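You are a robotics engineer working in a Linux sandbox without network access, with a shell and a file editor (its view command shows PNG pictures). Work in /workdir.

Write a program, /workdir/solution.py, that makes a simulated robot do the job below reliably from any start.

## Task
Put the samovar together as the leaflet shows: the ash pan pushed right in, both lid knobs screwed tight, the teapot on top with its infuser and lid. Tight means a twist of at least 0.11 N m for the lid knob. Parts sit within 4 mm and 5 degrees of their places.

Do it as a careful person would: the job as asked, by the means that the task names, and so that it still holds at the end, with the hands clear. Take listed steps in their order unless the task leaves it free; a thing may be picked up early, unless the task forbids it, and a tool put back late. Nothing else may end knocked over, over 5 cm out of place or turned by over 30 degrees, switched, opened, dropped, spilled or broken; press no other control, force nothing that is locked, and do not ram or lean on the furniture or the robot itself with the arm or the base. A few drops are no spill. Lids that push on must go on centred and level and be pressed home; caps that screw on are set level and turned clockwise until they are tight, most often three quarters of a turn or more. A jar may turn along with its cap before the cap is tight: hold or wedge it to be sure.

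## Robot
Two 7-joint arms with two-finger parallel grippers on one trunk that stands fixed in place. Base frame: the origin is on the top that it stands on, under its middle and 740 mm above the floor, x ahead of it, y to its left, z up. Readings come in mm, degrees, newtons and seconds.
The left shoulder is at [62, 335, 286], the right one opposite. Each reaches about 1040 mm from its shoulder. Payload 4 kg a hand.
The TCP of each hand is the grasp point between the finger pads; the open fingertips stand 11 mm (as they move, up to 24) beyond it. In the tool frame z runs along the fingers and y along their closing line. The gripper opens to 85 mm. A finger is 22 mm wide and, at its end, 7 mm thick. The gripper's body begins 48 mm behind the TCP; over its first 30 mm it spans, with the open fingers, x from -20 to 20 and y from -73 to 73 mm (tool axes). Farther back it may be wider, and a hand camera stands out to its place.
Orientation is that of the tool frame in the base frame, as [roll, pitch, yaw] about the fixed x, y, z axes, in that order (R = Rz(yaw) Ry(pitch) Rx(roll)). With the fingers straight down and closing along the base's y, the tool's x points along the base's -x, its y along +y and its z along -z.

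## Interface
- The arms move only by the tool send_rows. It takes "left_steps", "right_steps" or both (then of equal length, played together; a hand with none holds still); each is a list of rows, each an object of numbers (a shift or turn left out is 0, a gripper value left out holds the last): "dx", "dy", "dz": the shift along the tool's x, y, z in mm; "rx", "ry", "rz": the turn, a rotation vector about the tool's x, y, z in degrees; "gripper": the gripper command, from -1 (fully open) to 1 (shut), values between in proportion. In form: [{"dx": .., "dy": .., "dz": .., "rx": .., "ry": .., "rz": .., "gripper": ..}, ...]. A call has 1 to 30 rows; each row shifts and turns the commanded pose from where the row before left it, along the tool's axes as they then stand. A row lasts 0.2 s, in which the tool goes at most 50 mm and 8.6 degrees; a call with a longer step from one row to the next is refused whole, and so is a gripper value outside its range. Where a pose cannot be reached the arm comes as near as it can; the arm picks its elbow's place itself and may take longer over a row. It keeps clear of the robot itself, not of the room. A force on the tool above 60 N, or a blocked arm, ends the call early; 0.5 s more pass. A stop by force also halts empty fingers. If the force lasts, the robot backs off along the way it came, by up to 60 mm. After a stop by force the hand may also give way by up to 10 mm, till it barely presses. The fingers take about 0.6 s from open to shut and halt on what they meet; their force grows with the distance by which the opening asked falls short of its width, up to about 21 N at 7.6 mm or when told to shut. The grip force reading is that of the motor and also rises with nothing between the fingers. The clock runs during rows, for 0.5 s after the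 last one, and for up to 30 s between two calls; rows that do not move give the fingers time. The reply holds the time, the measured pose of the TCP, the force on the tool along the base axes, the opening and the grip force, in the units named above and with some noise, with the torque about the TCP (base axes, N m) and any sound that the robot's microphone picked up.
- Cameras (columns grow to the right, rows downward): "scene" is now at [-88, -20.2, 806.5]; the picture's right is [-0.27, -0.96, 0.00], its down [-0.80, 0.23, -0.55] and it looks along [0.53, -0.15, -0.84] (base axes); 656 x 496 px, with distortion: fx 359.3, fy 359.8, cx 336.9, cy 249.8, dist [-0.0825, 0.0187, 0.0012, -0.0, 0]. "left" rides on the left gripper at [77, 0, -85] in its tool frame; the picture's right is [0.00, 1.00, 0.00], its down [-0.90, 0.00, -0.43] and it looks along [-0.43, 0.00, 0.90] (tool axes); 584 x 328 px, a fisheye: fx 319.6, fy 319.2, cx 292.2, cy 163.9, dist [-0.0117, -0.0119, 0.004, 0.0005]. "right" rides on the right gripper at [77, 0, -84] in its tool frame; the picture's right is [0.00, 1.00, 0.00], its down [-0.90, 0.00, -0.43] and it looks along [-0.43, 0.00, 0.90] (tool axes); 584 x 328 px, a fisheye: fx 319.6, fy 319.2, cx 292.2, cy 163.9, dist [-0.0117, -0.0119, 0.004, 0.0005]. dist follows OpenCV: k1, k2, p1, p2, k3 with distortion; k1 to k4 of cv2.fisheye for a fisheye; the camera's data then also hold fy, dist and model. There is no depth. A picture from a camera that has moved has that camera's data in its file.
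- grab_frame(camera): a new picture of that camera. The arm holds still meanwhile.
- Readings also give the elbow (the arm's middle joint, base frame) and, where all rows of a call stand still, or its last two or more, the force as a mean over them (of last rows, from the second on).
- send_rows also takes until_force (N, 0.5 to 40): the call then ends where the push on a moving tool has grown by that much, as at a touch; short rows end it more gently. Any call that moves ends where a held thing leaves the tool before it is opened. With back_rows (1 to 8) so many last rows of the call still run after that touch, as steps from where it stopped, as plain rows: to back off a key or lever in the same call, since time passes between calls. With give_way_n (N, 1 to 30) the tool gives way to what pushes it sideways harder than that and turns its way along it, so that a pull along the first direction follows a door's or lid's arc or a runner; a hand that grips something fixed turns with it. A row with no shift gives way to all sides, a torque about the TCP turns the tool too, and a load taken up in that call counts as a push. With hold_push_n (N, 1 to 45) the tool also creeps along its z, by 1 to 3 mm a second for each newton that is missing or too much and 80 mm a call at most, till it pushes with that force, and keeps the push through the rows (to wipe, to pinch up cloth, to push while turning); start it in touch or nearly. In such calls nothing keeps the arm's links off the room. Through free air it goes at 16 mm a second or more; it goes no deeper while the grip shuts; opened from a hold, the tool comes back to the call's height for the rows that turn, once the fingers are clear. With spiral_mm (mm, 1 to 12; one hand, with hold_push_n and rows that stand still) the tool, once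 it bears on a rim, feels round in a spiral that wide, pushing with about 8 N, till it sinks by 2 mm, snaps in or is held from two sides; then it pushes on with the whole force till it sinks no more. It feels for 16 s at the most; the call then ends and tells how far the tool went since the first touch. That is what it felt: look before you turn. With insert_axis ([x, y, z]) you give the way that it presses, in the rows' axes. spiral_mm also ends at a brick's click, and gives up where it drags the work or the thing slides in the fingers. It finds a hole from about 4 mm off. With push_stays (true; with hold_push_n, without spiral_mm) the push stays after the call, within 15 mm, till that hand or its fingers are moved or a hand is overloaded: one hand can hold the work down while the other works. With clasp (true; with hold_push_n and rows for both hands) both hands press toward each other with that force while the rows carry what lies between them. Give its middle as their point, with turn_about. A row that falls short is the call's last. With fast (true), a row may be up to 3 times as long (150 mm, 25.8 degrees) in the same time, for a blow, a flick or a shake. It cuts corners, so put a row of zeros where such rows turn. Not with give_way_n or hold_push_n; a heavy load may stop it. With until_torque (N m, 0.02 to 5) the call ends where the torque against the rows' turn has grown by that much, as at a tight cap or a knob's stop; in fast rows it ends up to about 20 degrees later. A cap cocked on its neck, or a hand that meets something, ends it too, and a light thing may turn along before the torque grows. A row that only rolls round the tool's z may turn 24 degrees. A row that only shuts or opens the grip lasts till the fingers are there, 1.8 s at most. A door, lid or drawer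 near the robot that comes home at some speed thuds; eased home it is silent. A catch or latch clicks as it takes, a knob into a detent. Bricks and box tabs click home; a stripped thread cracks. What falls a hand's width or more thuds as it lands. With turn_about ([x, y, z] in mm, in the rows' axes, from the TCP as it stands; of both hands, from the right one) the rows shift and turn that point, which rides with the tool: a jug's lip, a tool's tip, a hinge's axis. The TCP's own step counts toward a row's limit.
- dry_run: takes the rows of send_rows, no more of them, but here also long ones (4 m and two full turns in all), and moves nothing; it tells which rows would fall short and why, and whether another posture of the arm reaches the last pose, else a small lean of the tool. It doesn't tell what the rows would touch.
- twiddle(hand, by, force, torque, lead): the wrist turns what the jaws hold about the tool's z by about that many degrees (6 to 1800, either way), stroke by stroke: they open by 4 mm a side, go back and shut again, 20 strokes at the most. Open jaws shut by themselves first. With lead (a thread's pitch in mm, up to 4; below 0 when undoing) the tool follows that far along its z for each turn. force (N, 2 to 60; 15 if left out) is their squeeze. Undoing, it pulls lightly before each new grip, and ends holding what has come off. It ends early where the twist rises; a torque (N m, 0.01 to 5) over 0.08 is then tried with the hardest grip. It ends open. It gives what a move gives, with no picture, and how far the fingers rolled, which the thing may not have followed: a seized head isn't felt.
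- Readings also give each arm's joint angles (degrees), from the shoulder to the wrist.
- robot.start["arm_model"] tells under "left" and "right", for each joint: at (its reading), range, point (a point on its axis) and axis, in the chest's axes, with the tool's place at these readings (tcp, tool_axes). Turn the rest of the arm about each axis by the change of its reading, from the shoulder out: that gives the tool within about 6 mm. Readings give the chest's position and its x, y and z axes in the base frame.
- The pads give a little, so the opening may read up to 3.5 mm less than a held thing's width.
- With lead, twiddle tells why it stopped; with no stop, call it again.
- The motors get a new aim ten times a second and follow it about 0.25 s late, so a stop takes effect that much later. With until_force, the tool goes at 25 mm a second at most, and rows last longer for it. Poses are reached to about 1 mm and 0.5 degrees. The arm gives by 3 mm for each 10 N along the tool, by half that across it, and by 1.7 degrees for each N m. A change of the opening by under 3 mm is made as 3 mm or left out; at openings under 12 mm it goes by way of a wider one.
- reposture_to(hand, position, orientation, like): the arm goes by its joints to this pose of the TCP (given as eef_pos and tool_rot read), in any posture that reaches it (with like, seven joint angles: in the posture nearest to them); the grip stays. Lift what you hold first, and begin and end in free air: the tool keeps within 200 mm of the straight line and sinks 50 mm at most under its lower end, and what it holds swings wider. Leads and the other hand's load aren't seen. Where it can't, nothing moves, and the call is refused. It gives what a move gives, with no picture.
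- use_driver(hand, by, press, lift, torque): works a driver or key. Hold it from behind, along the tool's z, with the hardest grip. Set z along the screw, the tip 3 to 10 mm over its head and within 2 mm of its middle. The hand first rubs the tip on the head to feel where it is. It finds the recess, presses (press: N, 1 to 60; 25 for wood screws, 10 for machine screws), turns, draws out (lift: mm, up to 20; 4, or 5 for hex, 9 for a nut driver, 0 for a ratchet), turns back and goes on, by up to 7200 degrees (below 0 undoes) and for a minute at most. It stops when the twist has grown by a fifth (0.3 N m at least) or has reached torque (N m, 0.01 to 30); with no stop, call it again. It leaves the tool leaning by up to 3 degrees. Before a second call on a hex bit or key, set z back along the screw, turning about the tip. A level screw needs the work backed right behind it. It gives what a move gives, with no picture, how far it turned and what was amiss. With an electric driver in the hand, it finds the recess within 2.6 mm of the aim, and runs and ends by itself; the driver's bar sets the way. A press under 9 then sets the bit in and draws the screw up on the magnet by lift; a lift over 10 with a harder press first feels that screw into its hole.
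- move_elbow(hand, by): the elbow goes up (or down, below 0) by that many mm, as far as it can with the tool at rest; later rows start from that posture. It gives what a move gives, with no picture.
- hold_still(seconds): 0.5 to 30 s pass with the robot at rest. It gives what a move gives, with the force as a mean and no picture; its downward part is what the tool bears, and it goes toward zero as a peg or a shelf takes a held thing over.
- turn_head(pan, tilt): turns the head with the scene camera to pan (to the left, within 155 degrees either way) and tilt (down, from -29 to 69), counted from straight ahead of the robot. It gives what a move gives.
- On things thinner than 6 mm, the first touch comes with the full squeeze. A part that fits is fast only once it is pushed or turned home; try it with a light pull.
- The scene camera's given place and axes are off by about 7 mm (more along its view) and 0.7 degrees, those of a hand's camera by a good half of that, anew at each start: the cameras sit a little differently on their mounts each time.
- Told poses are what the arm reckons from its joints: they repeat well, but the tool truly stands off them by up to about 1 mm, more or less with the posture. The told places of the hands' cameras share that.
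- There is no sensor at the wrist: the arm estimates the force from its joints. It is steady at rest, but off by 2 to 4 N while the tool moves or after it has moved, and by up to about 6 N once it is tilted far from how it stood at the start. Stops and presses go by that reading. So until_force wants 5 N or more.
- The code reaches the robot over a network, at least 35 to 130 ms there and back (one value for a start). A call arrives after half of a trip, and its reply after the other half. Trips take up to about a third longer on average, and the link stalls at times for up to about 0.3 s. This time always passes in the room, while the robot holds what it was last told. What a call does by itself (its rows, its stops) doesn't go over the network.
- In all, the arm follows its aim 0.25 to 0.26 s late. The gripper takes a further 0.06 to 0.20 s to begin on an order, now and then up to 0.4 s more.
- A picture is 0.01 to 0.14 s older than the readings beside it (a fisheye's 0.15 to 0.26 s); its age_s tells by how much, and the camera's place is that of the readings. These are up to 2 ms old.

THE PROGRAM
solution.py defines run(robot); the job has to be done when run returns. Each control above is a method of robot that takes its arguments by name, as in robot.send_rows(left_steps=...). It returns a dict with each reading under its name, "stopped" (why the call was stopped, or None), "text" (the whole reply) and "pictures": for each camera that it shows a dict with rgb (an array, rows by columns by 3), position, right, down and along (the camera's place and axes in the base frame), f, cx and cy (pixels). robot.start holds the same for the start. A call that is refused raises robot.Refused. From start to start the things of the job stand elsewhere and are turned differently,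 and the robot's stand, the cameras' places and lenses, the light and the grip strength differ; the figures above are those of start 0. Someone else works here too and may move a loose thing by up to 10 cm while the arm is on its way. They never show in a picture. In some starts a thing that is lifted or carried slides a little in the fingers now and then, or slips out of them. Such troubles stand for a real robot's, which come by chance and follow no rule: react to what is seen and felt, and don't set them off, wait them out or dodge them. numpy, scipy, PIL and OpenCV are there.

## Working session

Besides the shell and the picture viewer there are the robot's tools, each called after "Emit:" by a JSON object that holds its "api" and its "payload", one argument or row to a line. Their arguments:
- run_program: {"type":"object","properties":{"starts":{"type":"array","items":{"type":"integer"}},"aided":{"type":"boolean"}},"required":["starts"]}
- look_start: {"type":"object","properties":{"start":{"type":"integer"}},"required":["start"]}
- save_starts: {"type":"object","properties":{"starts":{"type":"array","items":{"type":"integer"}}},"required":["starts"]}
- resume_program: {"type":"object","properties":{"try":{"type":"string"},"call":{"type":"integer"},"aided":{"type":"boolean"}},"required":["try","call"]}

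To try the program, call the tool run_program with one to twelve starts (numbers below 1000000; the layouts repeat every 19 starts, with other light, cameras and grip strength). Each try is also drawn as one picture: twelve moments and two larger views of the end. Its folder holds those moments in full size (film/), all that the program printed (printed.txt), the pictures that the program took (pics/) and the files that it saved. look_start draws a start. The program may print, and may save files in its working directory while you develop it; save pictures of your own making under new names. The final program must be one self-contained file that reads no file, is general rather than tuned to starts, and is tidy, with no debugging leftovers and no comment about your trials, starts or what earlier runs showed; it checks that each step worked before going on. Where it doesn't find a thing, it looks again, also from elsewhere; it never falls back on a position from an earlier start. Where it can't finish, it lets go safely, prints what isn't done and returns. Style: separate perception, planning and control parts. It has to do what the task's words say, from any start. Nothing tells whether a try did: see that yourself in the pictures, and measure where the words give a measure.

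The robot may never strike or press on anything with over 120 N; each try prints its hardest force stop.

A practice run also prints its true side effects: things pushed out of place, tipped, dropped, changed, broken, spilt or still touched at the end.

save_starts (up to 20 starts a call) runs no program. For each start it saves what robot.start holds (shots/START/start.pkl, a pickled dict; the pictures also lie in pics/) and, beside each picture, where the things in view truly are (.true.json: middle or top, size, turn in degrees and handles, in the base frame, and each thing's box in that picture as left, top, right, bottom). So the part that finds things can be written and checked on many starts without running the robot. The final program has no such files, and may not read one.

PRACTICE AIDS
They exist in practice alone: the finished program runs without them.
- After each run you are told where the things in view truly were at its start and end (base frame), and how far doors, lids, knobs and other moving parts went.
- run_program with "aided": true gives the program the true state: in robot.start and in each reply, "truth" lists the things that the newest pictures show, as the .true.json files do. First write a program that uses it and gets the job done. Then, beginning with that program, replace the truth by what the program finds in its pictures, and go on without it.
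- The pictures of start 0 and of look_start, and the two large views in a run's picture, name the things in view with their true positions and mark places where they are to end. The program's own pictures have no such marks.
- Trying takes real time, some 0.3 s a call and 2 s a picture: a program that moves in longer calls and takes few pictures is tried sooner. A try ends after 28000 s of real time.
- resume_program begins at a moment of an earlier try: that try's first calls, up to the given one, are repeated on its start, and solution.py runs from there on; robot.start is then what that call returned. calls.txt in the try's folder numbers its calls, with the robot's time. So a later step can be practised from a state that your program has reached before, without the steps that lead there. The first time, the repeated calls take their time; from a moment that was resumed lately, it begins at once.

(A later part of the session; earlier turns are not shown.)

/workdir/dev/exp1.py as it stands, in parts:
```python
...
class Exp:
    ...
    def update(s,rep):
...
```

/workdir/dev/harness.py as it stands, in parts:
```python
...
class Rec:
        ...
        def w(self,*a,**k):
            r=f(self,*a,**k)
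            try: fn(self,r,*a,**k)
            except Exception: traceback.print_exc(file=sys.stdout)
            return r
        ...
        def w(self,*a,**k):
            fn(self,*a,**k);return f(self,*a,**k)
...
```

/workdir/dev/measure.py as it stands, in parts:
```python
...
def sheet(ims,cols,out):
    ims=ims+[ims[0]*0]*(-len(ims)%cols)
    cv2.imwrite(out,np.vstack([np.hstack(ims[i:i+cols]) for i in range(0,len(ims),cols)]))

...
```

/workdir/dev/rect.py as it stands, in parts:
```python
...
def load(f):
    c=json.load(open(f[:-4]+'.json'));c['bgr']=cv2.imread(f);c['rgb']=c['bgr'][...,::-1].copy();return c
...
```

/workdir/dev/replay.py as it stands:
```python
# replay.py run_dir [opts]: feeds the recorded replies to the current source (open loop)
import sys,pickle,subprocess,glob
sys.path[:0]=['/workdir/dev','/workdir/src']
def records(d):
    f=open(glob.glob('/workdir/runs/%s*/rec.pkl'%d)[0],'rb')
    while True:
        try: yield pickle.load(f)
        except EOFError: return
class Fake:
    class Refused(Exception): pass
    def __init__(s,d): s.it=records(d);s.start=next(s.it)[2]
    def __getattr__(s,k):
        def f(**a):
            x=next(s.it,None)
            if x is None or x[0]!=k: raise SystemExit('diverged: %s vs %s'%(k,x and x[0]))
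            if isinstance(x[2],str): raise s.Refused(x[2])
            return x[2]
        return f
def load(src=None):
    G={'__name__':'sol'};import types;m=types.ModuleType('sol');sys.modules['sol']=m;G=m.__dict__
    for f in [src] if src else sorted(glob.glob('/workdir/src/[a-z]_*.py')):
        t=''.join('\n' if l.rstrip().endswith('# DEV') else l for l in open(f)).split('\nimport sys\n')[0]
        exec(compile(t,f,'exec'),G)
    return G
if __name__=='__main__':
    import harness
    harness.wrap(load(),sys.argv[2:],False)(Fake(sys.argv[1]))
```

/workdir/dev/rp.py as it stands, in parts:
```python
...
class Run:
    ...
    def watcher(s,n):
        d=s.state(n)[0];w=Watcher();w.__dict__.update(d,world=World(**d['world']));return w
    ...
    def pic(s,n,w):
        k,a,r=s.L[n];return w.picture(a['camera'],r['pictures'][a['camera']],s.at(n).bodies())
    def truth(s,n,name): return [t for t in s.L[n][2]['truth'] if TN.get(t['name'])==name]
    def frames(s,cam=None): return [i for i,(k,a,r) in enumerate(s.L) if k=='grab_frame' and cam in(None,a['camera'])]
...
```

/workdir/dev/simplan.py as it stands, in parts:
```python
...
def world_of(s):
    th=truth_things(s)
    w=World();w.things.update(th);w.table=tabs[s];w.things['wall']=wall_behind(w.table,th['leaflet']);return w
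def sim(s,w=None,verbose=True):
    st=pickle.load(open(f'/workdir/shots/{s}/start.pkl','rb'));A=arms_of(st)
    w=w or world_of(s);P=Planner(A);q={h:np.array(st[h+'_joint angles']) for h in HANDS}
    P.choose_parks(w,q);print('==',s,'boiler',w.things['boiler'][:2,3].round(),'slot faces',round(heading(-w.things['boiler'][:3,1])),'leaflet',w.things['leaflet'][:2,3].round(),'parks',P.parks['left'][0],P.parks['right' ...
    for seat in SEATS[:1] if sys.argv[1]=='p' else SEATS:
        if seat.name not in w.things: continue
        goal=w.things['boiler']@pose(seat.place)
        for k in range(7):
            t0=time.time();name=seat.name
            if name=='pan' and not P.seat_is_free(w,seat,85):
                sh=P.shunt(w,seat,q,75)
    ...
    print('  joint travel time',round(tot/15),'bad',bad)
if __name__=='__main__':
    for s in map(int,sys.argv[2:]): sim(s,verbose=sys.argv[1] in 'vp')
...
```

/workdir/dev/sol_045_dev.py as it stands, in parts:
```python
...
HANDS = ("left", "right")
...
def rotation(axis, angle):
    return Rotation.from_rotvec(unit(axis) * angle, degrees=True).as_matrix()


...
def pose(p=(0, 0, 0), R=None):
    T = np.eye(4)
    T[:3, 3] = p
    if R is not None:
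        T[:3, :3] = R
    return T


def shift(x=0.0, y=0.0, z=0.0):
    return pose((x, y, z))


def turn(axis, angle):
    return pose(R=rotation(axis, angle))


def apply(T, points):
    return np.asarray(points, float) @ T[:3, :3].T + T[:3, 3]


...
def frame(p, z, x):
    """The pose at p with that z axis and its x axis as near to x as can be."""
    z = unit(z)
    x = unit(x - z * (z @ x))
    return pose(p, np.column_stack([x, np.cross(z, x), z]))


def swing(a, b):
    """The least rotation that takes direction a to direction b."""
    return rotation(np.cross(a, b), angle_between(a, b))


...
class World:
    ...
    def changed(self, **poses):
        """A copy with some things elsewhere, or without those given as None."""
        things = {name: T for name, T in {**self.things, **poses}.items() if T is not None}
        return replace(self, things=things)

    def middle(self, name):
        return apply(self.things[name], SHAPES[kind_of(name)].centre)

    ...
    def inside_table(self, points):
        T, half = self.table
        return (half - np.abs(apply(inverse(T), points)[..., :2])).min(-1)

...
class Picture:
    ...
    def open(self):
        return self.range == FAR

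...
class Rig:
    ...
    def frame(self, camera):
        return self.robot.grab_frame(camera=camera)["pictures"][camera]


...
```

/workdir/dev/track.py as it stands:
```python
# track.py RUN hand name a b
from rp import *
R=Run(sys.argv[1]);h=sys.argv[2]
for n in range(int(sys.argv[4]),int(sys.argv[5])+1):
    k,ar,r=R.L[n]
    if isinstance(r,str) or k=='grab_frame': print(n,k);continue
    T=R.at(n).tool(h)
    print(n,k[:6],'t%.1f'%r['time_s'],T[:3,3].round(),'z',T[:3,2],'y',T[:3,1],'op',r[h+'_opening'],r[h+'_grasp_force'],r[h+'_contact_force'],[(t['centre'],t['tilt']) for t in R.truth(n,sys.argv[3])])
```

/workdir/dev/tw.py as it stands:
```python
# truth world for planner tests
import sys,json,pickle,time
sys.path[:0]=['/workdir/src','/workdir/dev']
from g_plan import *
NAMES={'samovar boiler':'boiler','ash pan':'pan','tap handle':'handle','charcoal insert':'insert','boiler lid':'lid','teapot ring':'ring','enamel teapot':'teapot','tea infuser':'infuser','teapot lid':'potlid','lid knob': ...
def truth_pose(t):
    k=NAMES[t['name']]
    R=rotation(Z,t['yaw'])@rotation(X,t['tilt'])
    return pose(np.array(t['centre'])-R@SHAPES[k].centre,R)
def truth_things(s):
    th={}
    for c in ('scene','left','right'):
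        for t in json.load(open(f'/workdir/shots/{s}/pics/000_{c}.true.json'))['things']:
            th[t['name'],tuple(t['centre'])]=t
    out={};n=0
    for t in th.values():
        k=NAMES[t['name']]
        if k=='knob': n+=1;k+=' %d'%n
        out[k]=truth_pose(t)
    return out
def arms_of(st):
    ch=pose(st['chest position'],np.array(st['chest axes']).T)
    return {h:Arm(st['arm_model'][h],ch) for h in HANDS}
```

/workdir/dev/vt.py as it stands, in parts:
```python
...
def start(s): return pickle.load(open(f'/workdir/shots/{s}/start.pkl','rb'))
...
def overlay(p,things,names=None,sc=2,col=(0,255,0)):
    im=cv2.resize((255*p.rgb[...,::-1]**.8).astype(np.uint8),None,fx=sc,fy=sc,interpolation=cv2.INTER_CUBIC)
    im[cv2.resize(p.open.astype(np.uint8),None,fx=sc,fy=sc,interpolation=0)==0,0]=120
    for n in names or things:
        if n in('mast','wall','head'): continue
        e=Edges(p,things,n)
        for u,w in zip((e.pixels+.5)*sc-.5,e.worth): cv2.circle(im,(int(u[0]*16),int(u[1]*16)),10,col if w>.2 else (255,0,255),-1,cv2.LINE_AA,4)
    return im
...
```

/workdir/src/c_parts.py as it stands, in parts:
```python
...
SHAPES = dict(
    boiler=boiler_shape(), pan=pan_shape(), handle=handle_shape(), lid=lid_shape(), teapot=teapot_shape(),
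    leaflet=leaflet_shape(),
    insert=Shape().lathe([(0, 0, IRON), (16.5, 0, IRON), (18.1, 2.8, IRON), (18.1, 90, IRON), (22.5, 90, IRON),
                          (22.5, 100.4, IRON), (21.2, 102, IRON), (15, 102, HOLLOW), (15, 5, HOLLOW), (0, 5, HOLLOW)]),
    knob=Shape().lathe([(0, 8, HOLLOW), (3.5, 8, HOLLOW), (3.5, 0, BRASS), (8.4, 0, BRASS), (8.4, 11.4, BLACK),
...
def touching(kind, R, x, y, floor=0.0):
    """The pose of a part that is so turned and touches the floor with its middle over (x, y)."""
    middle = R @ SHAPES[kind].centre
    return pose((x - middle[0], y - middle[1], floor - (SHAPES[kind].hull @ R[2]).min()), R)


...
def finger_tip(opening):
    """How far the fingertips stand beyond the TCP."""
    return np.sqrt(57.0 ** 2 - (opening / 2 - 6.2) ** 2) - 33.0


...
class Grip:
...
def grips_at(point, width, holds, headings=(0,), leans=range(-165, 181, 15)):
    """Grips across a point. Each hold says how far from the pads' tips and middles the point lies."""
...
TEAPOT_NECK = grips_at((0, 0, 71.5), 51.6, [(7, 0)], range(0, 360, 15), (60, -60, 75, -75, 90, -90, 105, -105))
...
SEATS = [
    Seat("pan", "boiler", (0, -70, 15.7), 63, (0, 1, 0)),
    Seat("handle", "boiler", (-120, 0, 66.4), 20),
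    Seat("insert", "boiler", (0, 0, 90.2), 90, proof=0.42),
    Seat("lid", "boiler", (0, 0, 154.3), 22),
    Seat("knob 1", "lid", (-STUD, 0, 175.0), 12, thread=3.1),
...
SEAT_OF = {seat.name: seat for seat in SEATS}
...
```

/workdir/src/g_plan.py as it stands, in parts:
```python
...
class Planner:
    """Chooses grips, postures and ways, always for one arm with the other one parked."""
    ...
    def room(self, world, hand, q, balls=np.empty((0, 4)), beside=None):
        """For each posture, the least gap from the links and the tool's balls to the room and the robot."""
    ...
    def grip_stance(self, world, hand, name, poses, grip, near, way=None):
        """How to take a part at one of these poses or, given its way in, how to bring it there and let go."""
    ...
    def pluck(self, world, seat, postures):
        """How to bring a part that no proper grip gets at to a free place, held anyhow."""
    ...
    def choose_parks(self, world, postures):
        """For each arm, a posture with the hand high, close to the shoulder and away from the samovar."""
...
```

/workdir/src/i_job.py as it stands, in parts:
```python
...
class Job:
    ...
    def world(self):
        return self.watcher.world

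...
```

Emit:
{"api": "run_program", "payload": {
  "starts": [247,248,251,256],
  "aided": true
}}

```text
start 247: the program ran to its end; ended at 411 s after 175 calls; force stops 0; side effects: none; picture: runs/048_start247/film.png
truly, at the start (base frame, mm): samovar boiler middle [464.0, -203.0, 90.0], turned 177.0 degrees; ash pan middle [643.0, -314.0, 14.0], turned 13.0 degrees; tap handle middle [155.0, -325.0, 24.0], turned 70.0 degrees; charcoal insert middle [413.0, -45.0, 51.0], turned -145.0 degrees; boiler lid middle [154.0, -89.0, 16.0], turned 8.0 degrees; teapot ring middle [532.0, -55.0, 16.0], turned -26.0 degrees; enamel teapot middle [749.0, -129.0, 36.0], turned -53.0 degrees; tea infuser middle [775.0, -271.0, 26.0], turned -114.0 degrees; teapot lid middle [982.0, -129.0, 16.0], turned -6.0 degrees; lid knob middle [215.0, -377.0, 11.0], turned 14.0 degrees; lid knob middle [438.0, -422.0, 11.0], turned -11.0 degrees; samovar leaflet middle [792.0, 179.0, 133.0], turned 13.0 degrees; small parts block middle [351.0, -371.0, 15.0], turned -12.0 degrees
truly, at the end (base frame, mm): samovar boiler middle [464.0, -203.0, 90.0], turned 177.0 degrees; ash pan middle [643.0, -314.0, 14.0], turned 13.0 degrees; tap handle middle [155.0, -325.0, 24.0], turned 70.0 degrees; charcoal insert middle [413.0, -45.0, 51.0], turned -145.0 degrees; boiler lid middle [154.0, -89.0, 16.0], turned 8.0 degrees; teapot ring middle [532.0, -55.0, 16.0], turned -26.0 degrees; enamel teapot middle [252.0, 150.0, 36.0], turned 59.0 degrees; tea infuser middle [775.0, -271.0, 26.0], turned -114.0 degrees; teapot lid middle [982.0, -129.0, 16.0], turned -6.0 degrees; lid knob middle [215.0, -377.0, 11.0], turned 14.0 degrees; lid knob middle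 [438.0, -422.0, 11.0], turned -11.0 degrees
64 FORCED teapot
89 FORCED teapot
115 FORCED teapot
127 there is no way to bring the teapot to its seat
175 The samovar is assembled.
175 END real 839 s

start 248: the program ran to its end; ended at 233 s after 124 calls; force stops 0; side effects: none; picture: runs/048_start248/film.png
truly, at the start (base frame, mm): samovar boiler middle [505.0, -115.0, 90.0], turned -90.0 degrees; ash pan middle [588.0, -300.0, 14.0], turned 2.0 degrees; tap handle middle [357.0, -365.0, 24.0], turned -137.0 degrees; charcoal insert middle [89.0, -217.0, 51.0], turned 123.0 degrees; boiler lid middle [222.0, -46.0, 16.0], turned -29.0 degrees; teapot ring middle [644.0, 61.0, 16.0], turned 14.0 degrees; enamel teapot middle [840.0, -120.0, 36.0], turned -168.0 degrees; tea infuser middle [644.0, -115.0, 26.0], turned 94.0 degrees; teapot lid middle [784.0, -283.0, 16.0], turned 149.0 degrees; lid knob middle [182.0, -349.0, 11.0], turned -71.0 degrees; lid knob middle [257.0, -255.0, 11.0], turned -99.0 degrees; samovar leaflet middle [751.0, 266.0, 133.0], turned 4.0 degrees; small parts block middle [269.0, -205.0, 15.0], turned 21.0 degrees
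truly, at the end (base frame, mm): samovar boiler middle [505.0, -115.0, 90.0], turned -90.0 degrees; ash pan middle [588.0, -300.0, 14.0], turned 2.0 degrees; tap handle middle [357.0, -365.0, 24.0], turned -137.0 degrees; charcoal insert middle [89.0, -217.0, 51.0], turned 123.0 degrees; boiler lid middle [222.0, -46.0, 16.0], turned -29.0 degrees; teapot ring middle [644.0, 61.0, 16.0], turned 14.0 degrees; enamel teapot middle [452.0, 305.0, 39.0], turned -6.0 degrees; tea infuser middle [644.0, -115.0, 26.0], turned 94.0 degrees; teapot lid middle [784.0, -283.0, 16.0], turned 149.0 degrees; lid knob middle [182.0, -349.0, 11.0], turned -71.0 degrees; lid knob middle [257.0, -255.0, 11.0], turned -99.0 degrees
44 FORCED teapot
54 there is no way to bring the teapot to its seat
60 there is no way to bring the teapot to its seat
66 there is no way to bring the teapot to its seat
71 there is no way to bring the teapot to its seat
77 there is no way to bring the teapot to its seat
83 there is no way to bring the teapot to its seat
88 there is no way to bring the teapot to its seat
94 there is no way to bring the teapot to its seat
100 there is no way to bring the teapot to its seat
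105 there is no way to bring the teapot to its seat
111 there is no way to bring the teapot to its seat
116 there is no way to bring the teapot to its seat
122 there is no way to bring the teapot to its seat
124 Not done: teapot
124 END real 461 s

start 251: the program ran to its end; ended at 255 s after 115 calls; force stops 0; side effects: none; picture: runs/048_start251/film.png
truly, at the start (base frame, mm): samovar boiler middle [325.0, 202.0, 90.0], turned 46.0 degrees; ash pan middle [580.0, 89.0, 14.0], turned -125.0 degrees; tap handle middle [220.0, -15.0, 24.0], turned -149.0 degrees; charcoal insert middle [514.0, -49.0, 51.0], turned -23.0 degrees; boiler lid middle [138.0, -122.0, 16.0], turned 56.0 degrees; teapot ring middle [714.0, 192.0, 16.0], turned 125.0 degrees; enamel teapot middle [638.0, 438.0, 36.0], turned 88.0 degrees; tea infuser middle [504.0, 315.0, 26.0], turned 94.0 degrees; teapot lid middle [812.0, 306.0, 16.0], turned 21.0 degrees; lid knob middle [352.0, 1.0, 27.0], turned -95.0 degrees; lid knob middle [443.0, -16.0, 11.0], turned 41.0 degrees; samovar leaflet middle [398.0, 598.0, 133.0], turned 51.0 degrees; small parts block middle [349.0, -13.0, 15.0], turned 45.0 degrees
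truly, at the end (base frame, mm): 
34 the teapot is not where it was
53 FORCED teapot
59 there is no way to bring the teapot to its seat
64 there is no way to bring the teapot to its seat
69 there is no way to bring the teapot to its seat
74 there is no way to bring the teapot to its seat
79 there is no way to bring the teapot to its seat
84 there is no way to bring the teapot to its seat
89 there is no way to bring the teapot to its seat
94 there is no way to bring the teapot to its seat
99 there is no way to bring the teapot to its seat
104 there is no way to bring the teapot to its seat
109 there is no way to bring the teapot to its seat
114 there is no way to bring the teapot to its seat
115 Not done: teapot
115 END real 489 s

start 256: the program ran to its end; ended at 242 s after 106 calls; force stops 0; side effects: none; picture: runs/048_start256/film.png
truly, at the start (base frame, mm): samovar boiler middle [305.0, 43.0, 90.0], turned -69.0 degrees; ash pan middle [541.0, 54.0, 14.0], turned -82.0 degrees; tap handle middle [230.0, -86.0, 24.0], turned 143.0 degrees; charcoal insert middle [413.0, -110.0, 51.0], turned -40.0 degrees; boiler lid middle [73.0, -161.0, 16.0], turned -48.0 degrees; teapot ring middle [518.0, 261.0, 16.0], turned 18.0 degrees; enamel teapot middle [725.0, 276.0, 36.0], turned -99.0 degrees; tea infuser middle [695.0, 70.0, 26.0], turned 148.0 degrees; teapot lid middle [825.0, 178.0, 16.0], turned -142.0 degrees; lid knob middle [399.0, -244.0, 11.0], turned 35.0 degrees; lid knob middle [514.0, -124.0, 11.0], turned -64.0 degrees; small parts block middle [338.0, -213.0, 15.0], turned 39.0 degrees; samovar leaflet middle [382.0, 481.0, 133.0], turned 28.0 degrees
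truly, at the end (base frame, mm): samovar boiler middle [305.0, 43.0, 90.0], turned -69.0 degrees; ash pan middle [541.0, 54.0, 14.0], turned -82.0 degrees; tap handle middle [230.0, -86.0, 24.0], turned 143.0 degrees; charcoal insert middle [413.0, -110.0, 51.0], turned -40.0 degrees; boiler lid middle [73.0, -161.0, 16.0], turned -48.0 degrees; teapot ring middle [518.0, 261.0, 16.0], turned 18.0 degrees; enamel teapot middle [823.0, 266.0, 39.0], turned -112.0 degrees; tea infuser middle [695.0, 70.0, 26.0], turned 148.0 degrees; teapot lid middle [825.0, 178.0, 16.0], turned -142.0 degrees; lid knob middle [399.0, -244.0, 11.0], turned 35.0 degrees; lid knob middle [514.0, -124.0, 11.0], turned -64.0 degrees; samovar leaflet middle [382.0, 481.0, 133.0], turned 28.0 degrees
38 in row 3 (left hand): the held thing left the tool; 
44 there is no way to bring the teapot to its seat
49 there is no way to bring the teapot to its seat
54 there is no way to bring the teapot to its seat
59 there is no way to bring the teapot to its seat
64 there is no way to bring the teapot to its seat
69 there is no way to bring the teapot to its seat
74 there is no way to bring the teapot to its seat
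79 there is no way to bring the teapot to its seat
84 there is no way to bring the teapot to its seat
89 there is no way to bring the teapot to its seat
94 there is no way to bring the teapot to its seat
99 there is no way to bring the teapot to its seat
104 there is no way to bring the teapot to its seat
106 Not done: teapot
106 END real 458 s
```

```bash
cd /workdir && cat > /tmp/t.py <<'E'
from rp import *
ims=[]
for s in (248,251,256):
    R=Run('048_start%d'%s);n=len(R.L)-1;w=R.watcher(n);T=w.world.things['teapot']
    fr=[n for n in R.frames() if R.L[n][1]['camera']!='scene'][-1:]
    print(s,T[2,:3],'mouth',T[:3,2],w.grain['teapot'],R.truth(fr[-1],'teapot'))
    ims+=[overlay(R.pic(n,w),w.world.things,['teapot'],1) for n in fr]
sheet(ims,3)
E
dev/py /tmp/t.py; grep -a "TAKE\|in fingers\|Trouble" runs/048_start247/trace.txt | cut -c1-170; dev/py dev/track.py 048_start256 left teapot 35 39 | cut -c1-200;  dev/py dev/track.py 045_start1067 left teapot 343 347 | cut -c1-200
```

```text
248 [-0.5  -0.84 -0.19] mouth [ 0.01  0.98 -0.19] 0.6146508229839266 [{'name': 'enamel teapot', 'centre': [452.0, 305.0, 39.0], 'size': [146.0, 80.0, 72.0], 'yaw': -6.0, 'tilt': 100, 'foot_top_z': [-38.0, 116.0]}]
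251 [-0.  0. -1.] mouth [ 0.  0. -1.] 0.601612285651849 []
256 [ 0.31 -0.83 -0.46] mouth [ 0.76 -0.46 -0.46] 0.6259794781740283 [{'name': 'enamel teapot', 'centre': [823.0, 266.0, 39.0], 'size': [146.0, 80.0, 72.0], 'yaw': -112.0, 'tilt': 116, 'foot_top_z': [-34.0, 113.0]}]
[46 t141 c50] TAKE teapot right seat lean 15 w 51.6 cost 29 [13. 50. -0. 59. -7. 57. 27.] [  30.   16.    0.   86.   12.   86. -125.]
[64 t176 c53] Trouble: FORCED teapot
[72 t194 c63] TAKE teapot left seat lean 15 w 51.6 cost 21 [ 37.  24.   0. 110. -11.  59. 148.] [54. 35. -0. 56. -2. 74.  9.]
[89 t226 c68] Trouble: FORCED teapot
[99 t256 c78] TAKE teapot left seat lean 15 w 51.6 cost 21 [ 35.  20.   0. 117. -13.  55. 142.] [ 51.  39.  -0.  50. -10.  80.  44.]
[115 t287 c83] Trouble: FORCED teapot
[127 t331 c115] Trouble: there is no way to bring the teapot to its seat
[128 t331 c115] TAKE teapot right table [378. 180.] lean 105 w 51.6 cost 118 [ 69.  70. -11.  23.  -4.  91.  29.] [ 28.  62.   0.  88. -82.  81. 142.]
[144 t369 c116]   in fingers teapot [-0.91 -0.35  0.2  -0.63 -0.    0.14] 0.38/0.69/0.88 op 49.9 <teapot est-true [-0.9 -0.7  1.2] yaw -0.7 tilt 28.0/28>
[152 t376 c119] TAKE teapot right seat lean 15 w 51.6 cost 23 [ 46.  40.  -0.  79. -17.  58.  83.] [  32.   14.    0.   90.   14.   82. -112.]
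[166 t396 c120]   in fingers teapot [-0.2  -0.04  0.76 -3.64  1.63  9.58] 0.86/0.69/0.99 op 52.0 <teapot est-true [-0.8 -1.6 -0.6] yaw 11.0 tilt 0.3/0>
35 send_r t104.0 [725. 275.  82.] z [-0.  0. -1.] y [-0.99  0.16  0.  ] op 66.3 0.1 [-1.4, -0.6, -0.5] [([725.0, 276.0, 36.0], 0)]
36 send_r t105.7 [725. 275.  82.] z [-0.  0. -1.] y [-0.99  0.16  0.  ] op 52.1 43.7 [-1.3, -0.5, -0.2] [([725.0, 276.0, 36.0], 0)]
37 send_r t106.9 [725. 275.  97.] z [ 0.  0. -1.] y [-0.99  0.16 -0.  ] op 52.1 43.9 [-0.3, 0.0, -0.5] [([725.0, 276.0, 51.0], 0)]
38 send_r t108.1 [725. 275. 151.] z [ 0. -0. -1.] y [-0.99  0.16 -0.  ] op 0.0 21.3 [-0.9, -0.9, 0.8] [([823.0, 266.0, 39.0], 116)]
39 send_r t108.9 [725. 275. 152.] z [ 0.  0. -1.] y [-0.99  0.16 -0.  ] op 0.0 22.9 [-0.9, -0.9, 0.6] [([823.0, 266.0, 39.0], 116)]
343 send_r t734.1 [593. 421.  82.] z [-0.  0. -1.] y [ 0.92  0.38 -0.  ] op 65.7 0.1 [0.2, 1.0, 0.5] [([592.0, 421.0, 36.0], 0)]
344 send_r t735.8 [593. 421.  82.] z [ 0.  0. -1.] y [0.92 0.38 0.  ] op 52.1 30.1 [0.6, 1.5, -0.1] [([592.0, 421.0, 36.0], 0)]
345 send_r t736.9 [593. 420.  97.] z [ 0.  0. -1.] y [0.92 0.38 0.  ] op 52.1 29.6 [-0.4, 0.6, -2.7] [([592.0, 421.0, 51.0], 0)]
346 send_r t738.2 [593. 420. 152.] z [ 0.  0. -1.] y [0.92 0.38 0.  ] op 0.0 14.2 [0.0, 0.3, 0.3] [([506.0, 389.0, 39.0], 113)]
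347 send_r t739.0 [593. 420. 152.] z [ 0.  0. -1.] y [0.92 0.38 0.  ] op 0.0 24.3 [0.1, 0.9, 1.1] [([506.0, 389.0, 39.0], 113)]
```

View /tmp/m.png

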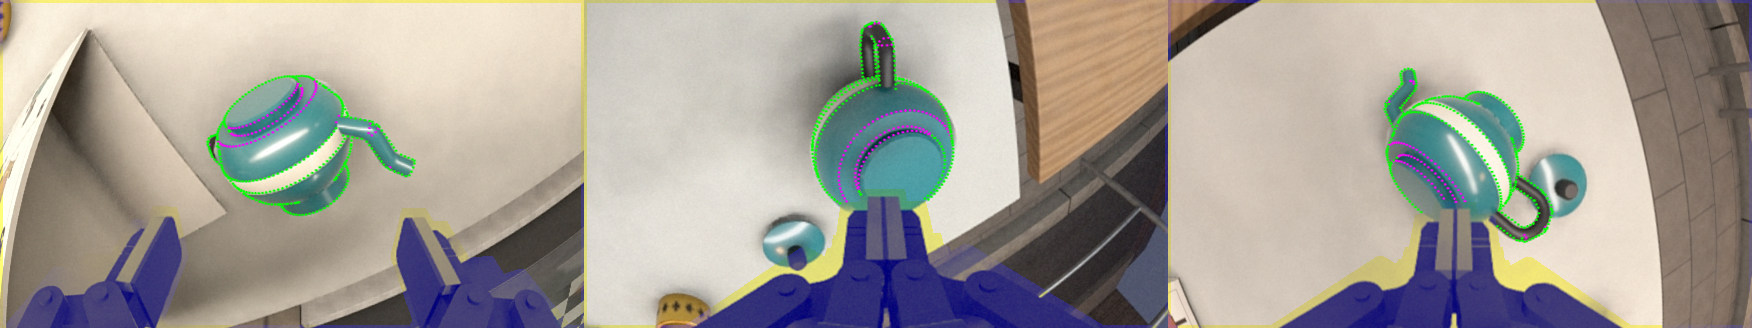

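```bash
cd /workdir && cat > dev/potsim.py <<'E'
# how often can a toppled teapot be picked / righted
from simplan import *
UPS=[(-.5,.84,-.19),(.31,.83,-.46),(0,.98,-.19),(.31,.83,-.46),(0,0,-1)]
def cases(seeds):
  for s in range(19):
    st=pickle.load(open(f'/workdir/shots/{s}/start.pkl','rb'));A=arms_of(st)
    w=world_of(s);P=Planner(A);P.choose_parks(w,{h:np.array(st[h+'_joint angles']) for h in HANDS})
    if 'teapot' not in w.things: continue
    for seat in SEATS[:7]: w.things[seat.name]=w.things['boiler']@pose(seat.place);w.fitted.add(seat.name)
    bases=np.array([a.shoulder[:2] for a in A.values()])
    for seed in seeds:
        r=np.random.default_rng(seed*100+s)
        for _ in range(200):
            a=max(0,r.uniform(-.6,1));p=(1-a)*w.middle('teapot')+a*w.middle('boiler')+rotation(Z,360*r.random())@X*r.uniform(60,130)
            up=np.array(UPS[r.integers(5)])*(1,r.choice([-1,1]),1)
            T=touching('teapot',rotation(Z,360*r.random())@(swing(up,Z) if up[2]>-1 else rotation(X,180)),*p[:2]);pts=apply(T,SHAPES['teapot'].skin)
            if w.changed(teapot=None).room(pts,0.,table=False)>1 and w.inside_table(pts).min()>5 and cdist(pts[:,:2],bases).min()>50: break
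        yield s,seed,P,w.changed(teapot=T)
if __name__=='__main__':
    def about(point,width,closing,depths):
        return [Grip(frame(point,closing,(.6,.7,.1))@turn(Z,a)@turn(X,90)@shift(z=d-finger_tip(width)),width,0,min(85,width+14),0) for a in range(0,360,15) for d in depths]
    ALT=dict(neck=TEAPOT_NECK,ends=about((0,0,35.6),71.3,Z,(0,-10)),loop=about((53,0,36),38,Z,(8,)),flat=about((58,0,36),8,Y,(10,)),
      foot=grips_at((0,0,-5),48.2,[(7,0)],range(0,360,15),(90,-90,105,-105,120,-120))+grips_at((0,0,2),48.2,[(2.5,0)],range(0,360,15),(180,))+grips_at((0,0,0),48.2,[(1.5,0)],range(0,360,15),(165,-165))+grips_at((0,0,-2),48.2,[(1.5,0)],range(0,360,15),(150,-150)),spout=about((-58,0,43),10,(-.97,0,-.24),(8,)))
    C=Counter()
    for s,seed,P,w in cases(range(4)):
        t0=time.time();q=(w,SEAT_OF['teapot'],P.parks);p=P.pluck(*q);T=w.things['teapot'];C['n']+=1
        if p: C['ok']+=1;continue
        ok=[k for k,G in ALT.items() if any(P.grip_stance(w,h,'teapot',T[None],g,P.parks[h]) for g in G for h in HANDS)]
        C.update(ok)
        print(s,seed,w.middle('teapot').round(),T[2,:3].round(1),T[:2,2].round(1),ok,'%.0fs'%(time.time()-t0),flush=True)
    print(C)
E
timeout 570 dev/py dev/potsim.py
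```

```text
0 2 [ 584. -164.   39.] [ 0.3 -0.8 -0.5] [-0.4 -0.8] ['flat', 'foot'] 1s
1 0 [ 833. -140.   36.] [ 0.  0. -1.] [0. 0.] ['flat', 'foot'] 0s
1 1 [725. -73.  40.] [-0.5 -0.8 -0.2] [1. 0.] ['neck', 'ends', 'foot'] 1s
1 2 [819. -39.  36.] [ 0.  0. -1.] [-0. -0.] ['foot'] 0s
5 0 [ 549. -125.   39.] [ 0.3 -0.8 -0.5] [-0.6  0.7] ['neck', 'ends', 'loop', 'flat', 'foot'] 1s
5 1 [ 910. -210.   40.] [ 0.   1.  -0.2] [1.  0.2] ['foot'] 0s
6 1 [415. 348.  39.] [ 0.3 -0.8 -0.5] [-0.6  0.7] ['neck', 'flat', 'foot'] 0s
6 3 [400. 352.  40.] [ 0.  -1.  -0.2] [-0.9  0.3] ['ends', 'foot'] 1s
7 2 [597. 357.  40.] [-0.5  0.8 -0.2] [ 0.5 -0.8] ['ends', 'foot'] 1s
7 3 [458. 238.  39.] [ 0.3  0.8 -0.5] [ 0.8 -0.4] ['ends', 'loop', 'flat', 'foot'] 1s
9 3 [844. 325.  36.] [ 0.  0. -1.] [ 0. -0.] ['foot'] 0s
15 0 [471. 266.  39.] [ 0.3 -0.8 -0.5] [ 0.6 -0.6] ['neck', 'ends', 'loop', 'flat', 'foot'] 1s
17 0 [474. 394.  39.] [ 0.3 -0.8 -0.5] [-0.9 -0.1] ['ends', 'loop', 'foot'] 1s
Counter({'n': 76, 'ok': 63, 'foot': 13, 'ends': 7, 'flat': 6, 'neck': 4, 'loop': 4})
```

```bash
cd /workdir && wc -l src/*.py && ls dev runs | head -150
```

```text
   110 src/a_base.py
   170 src/b_shape.py
   281 src/c_parts.py
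   213 src/d_body.py
   237 src/e_camera.py
   463 src/f_vision.py
   275 src/f_watch.py
   443 src/g_plan.py
    94 src/h_control.py
   660 src/i_job.py
  2946 total
dev:
__pycache__
build.py
bundle.py
colors.py
colstat.py
drops.py
drops2.py
ed.py
exp1.py
final.py
fing.py
fit1.py
fit17.pkl
fit2.pkl
fit2.py
fit3.pkl
fit3.py
hardtwist.py
harness.py
kin0.py
knobturn.py
l
lay.py
lidset.py
log
measure.py
mlib.py
mont.py
moves.py
once.py
panflip.py
panset.py
params.py
plan0.py
potsim.py
py
rect.py
replay.py
rests.py
resttest.py
roomtest.py
rp.py
show.py
simplan.py
simplan2.py
sol_021.py
sol_023.py
sol_027_dev.py
sol_028_dev.py
sol_045_dev.py
tables.pkl
tabs.py
topple.py
torq.py
track.py
tw.py
vt.py
x_brace.py
x_rim.py
x_slot.py

runs:
002_start1
003_start5
004_start5
005_start17
006_start17
007_start9
008_start4
009_start4
010_start4
011_start4
012_start4
013_start2
013_start4
014_start2
015_start2
016_start2
017_start13
018_start11
018_start8
019_start11
020_start11
020_start2
020_start4
020_start8
021_start11
021_start3
021_start4
021_start8
022_start0
022_start1
022_start5
022_start6
023_start104
023_start96
024_start114
024_start116
024_start119
024_start120
024_start121
024_start124
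025_start139
025_start143
025_start145
025_start146
025_start147
025_start148
025_start149
025_start150
025_start151
026_start158
026_start161
026_start162
026_start164
026_start165
026_start166
026_start167
026_start168
026_start169
026_start170
027_start171
027_start172
027_start173
027_start174
027_start175
027_start176
027_start177
027_start178
027_start179
027_start180
027_start181
027_start182
028_start183
028_start184
028_start185
028_start186
028_start187
028_start188
028_start189
028_start191
028_start194
028_start197
028_start198
028_start201
029_start184
030_start209
030_start210
030_start211
```

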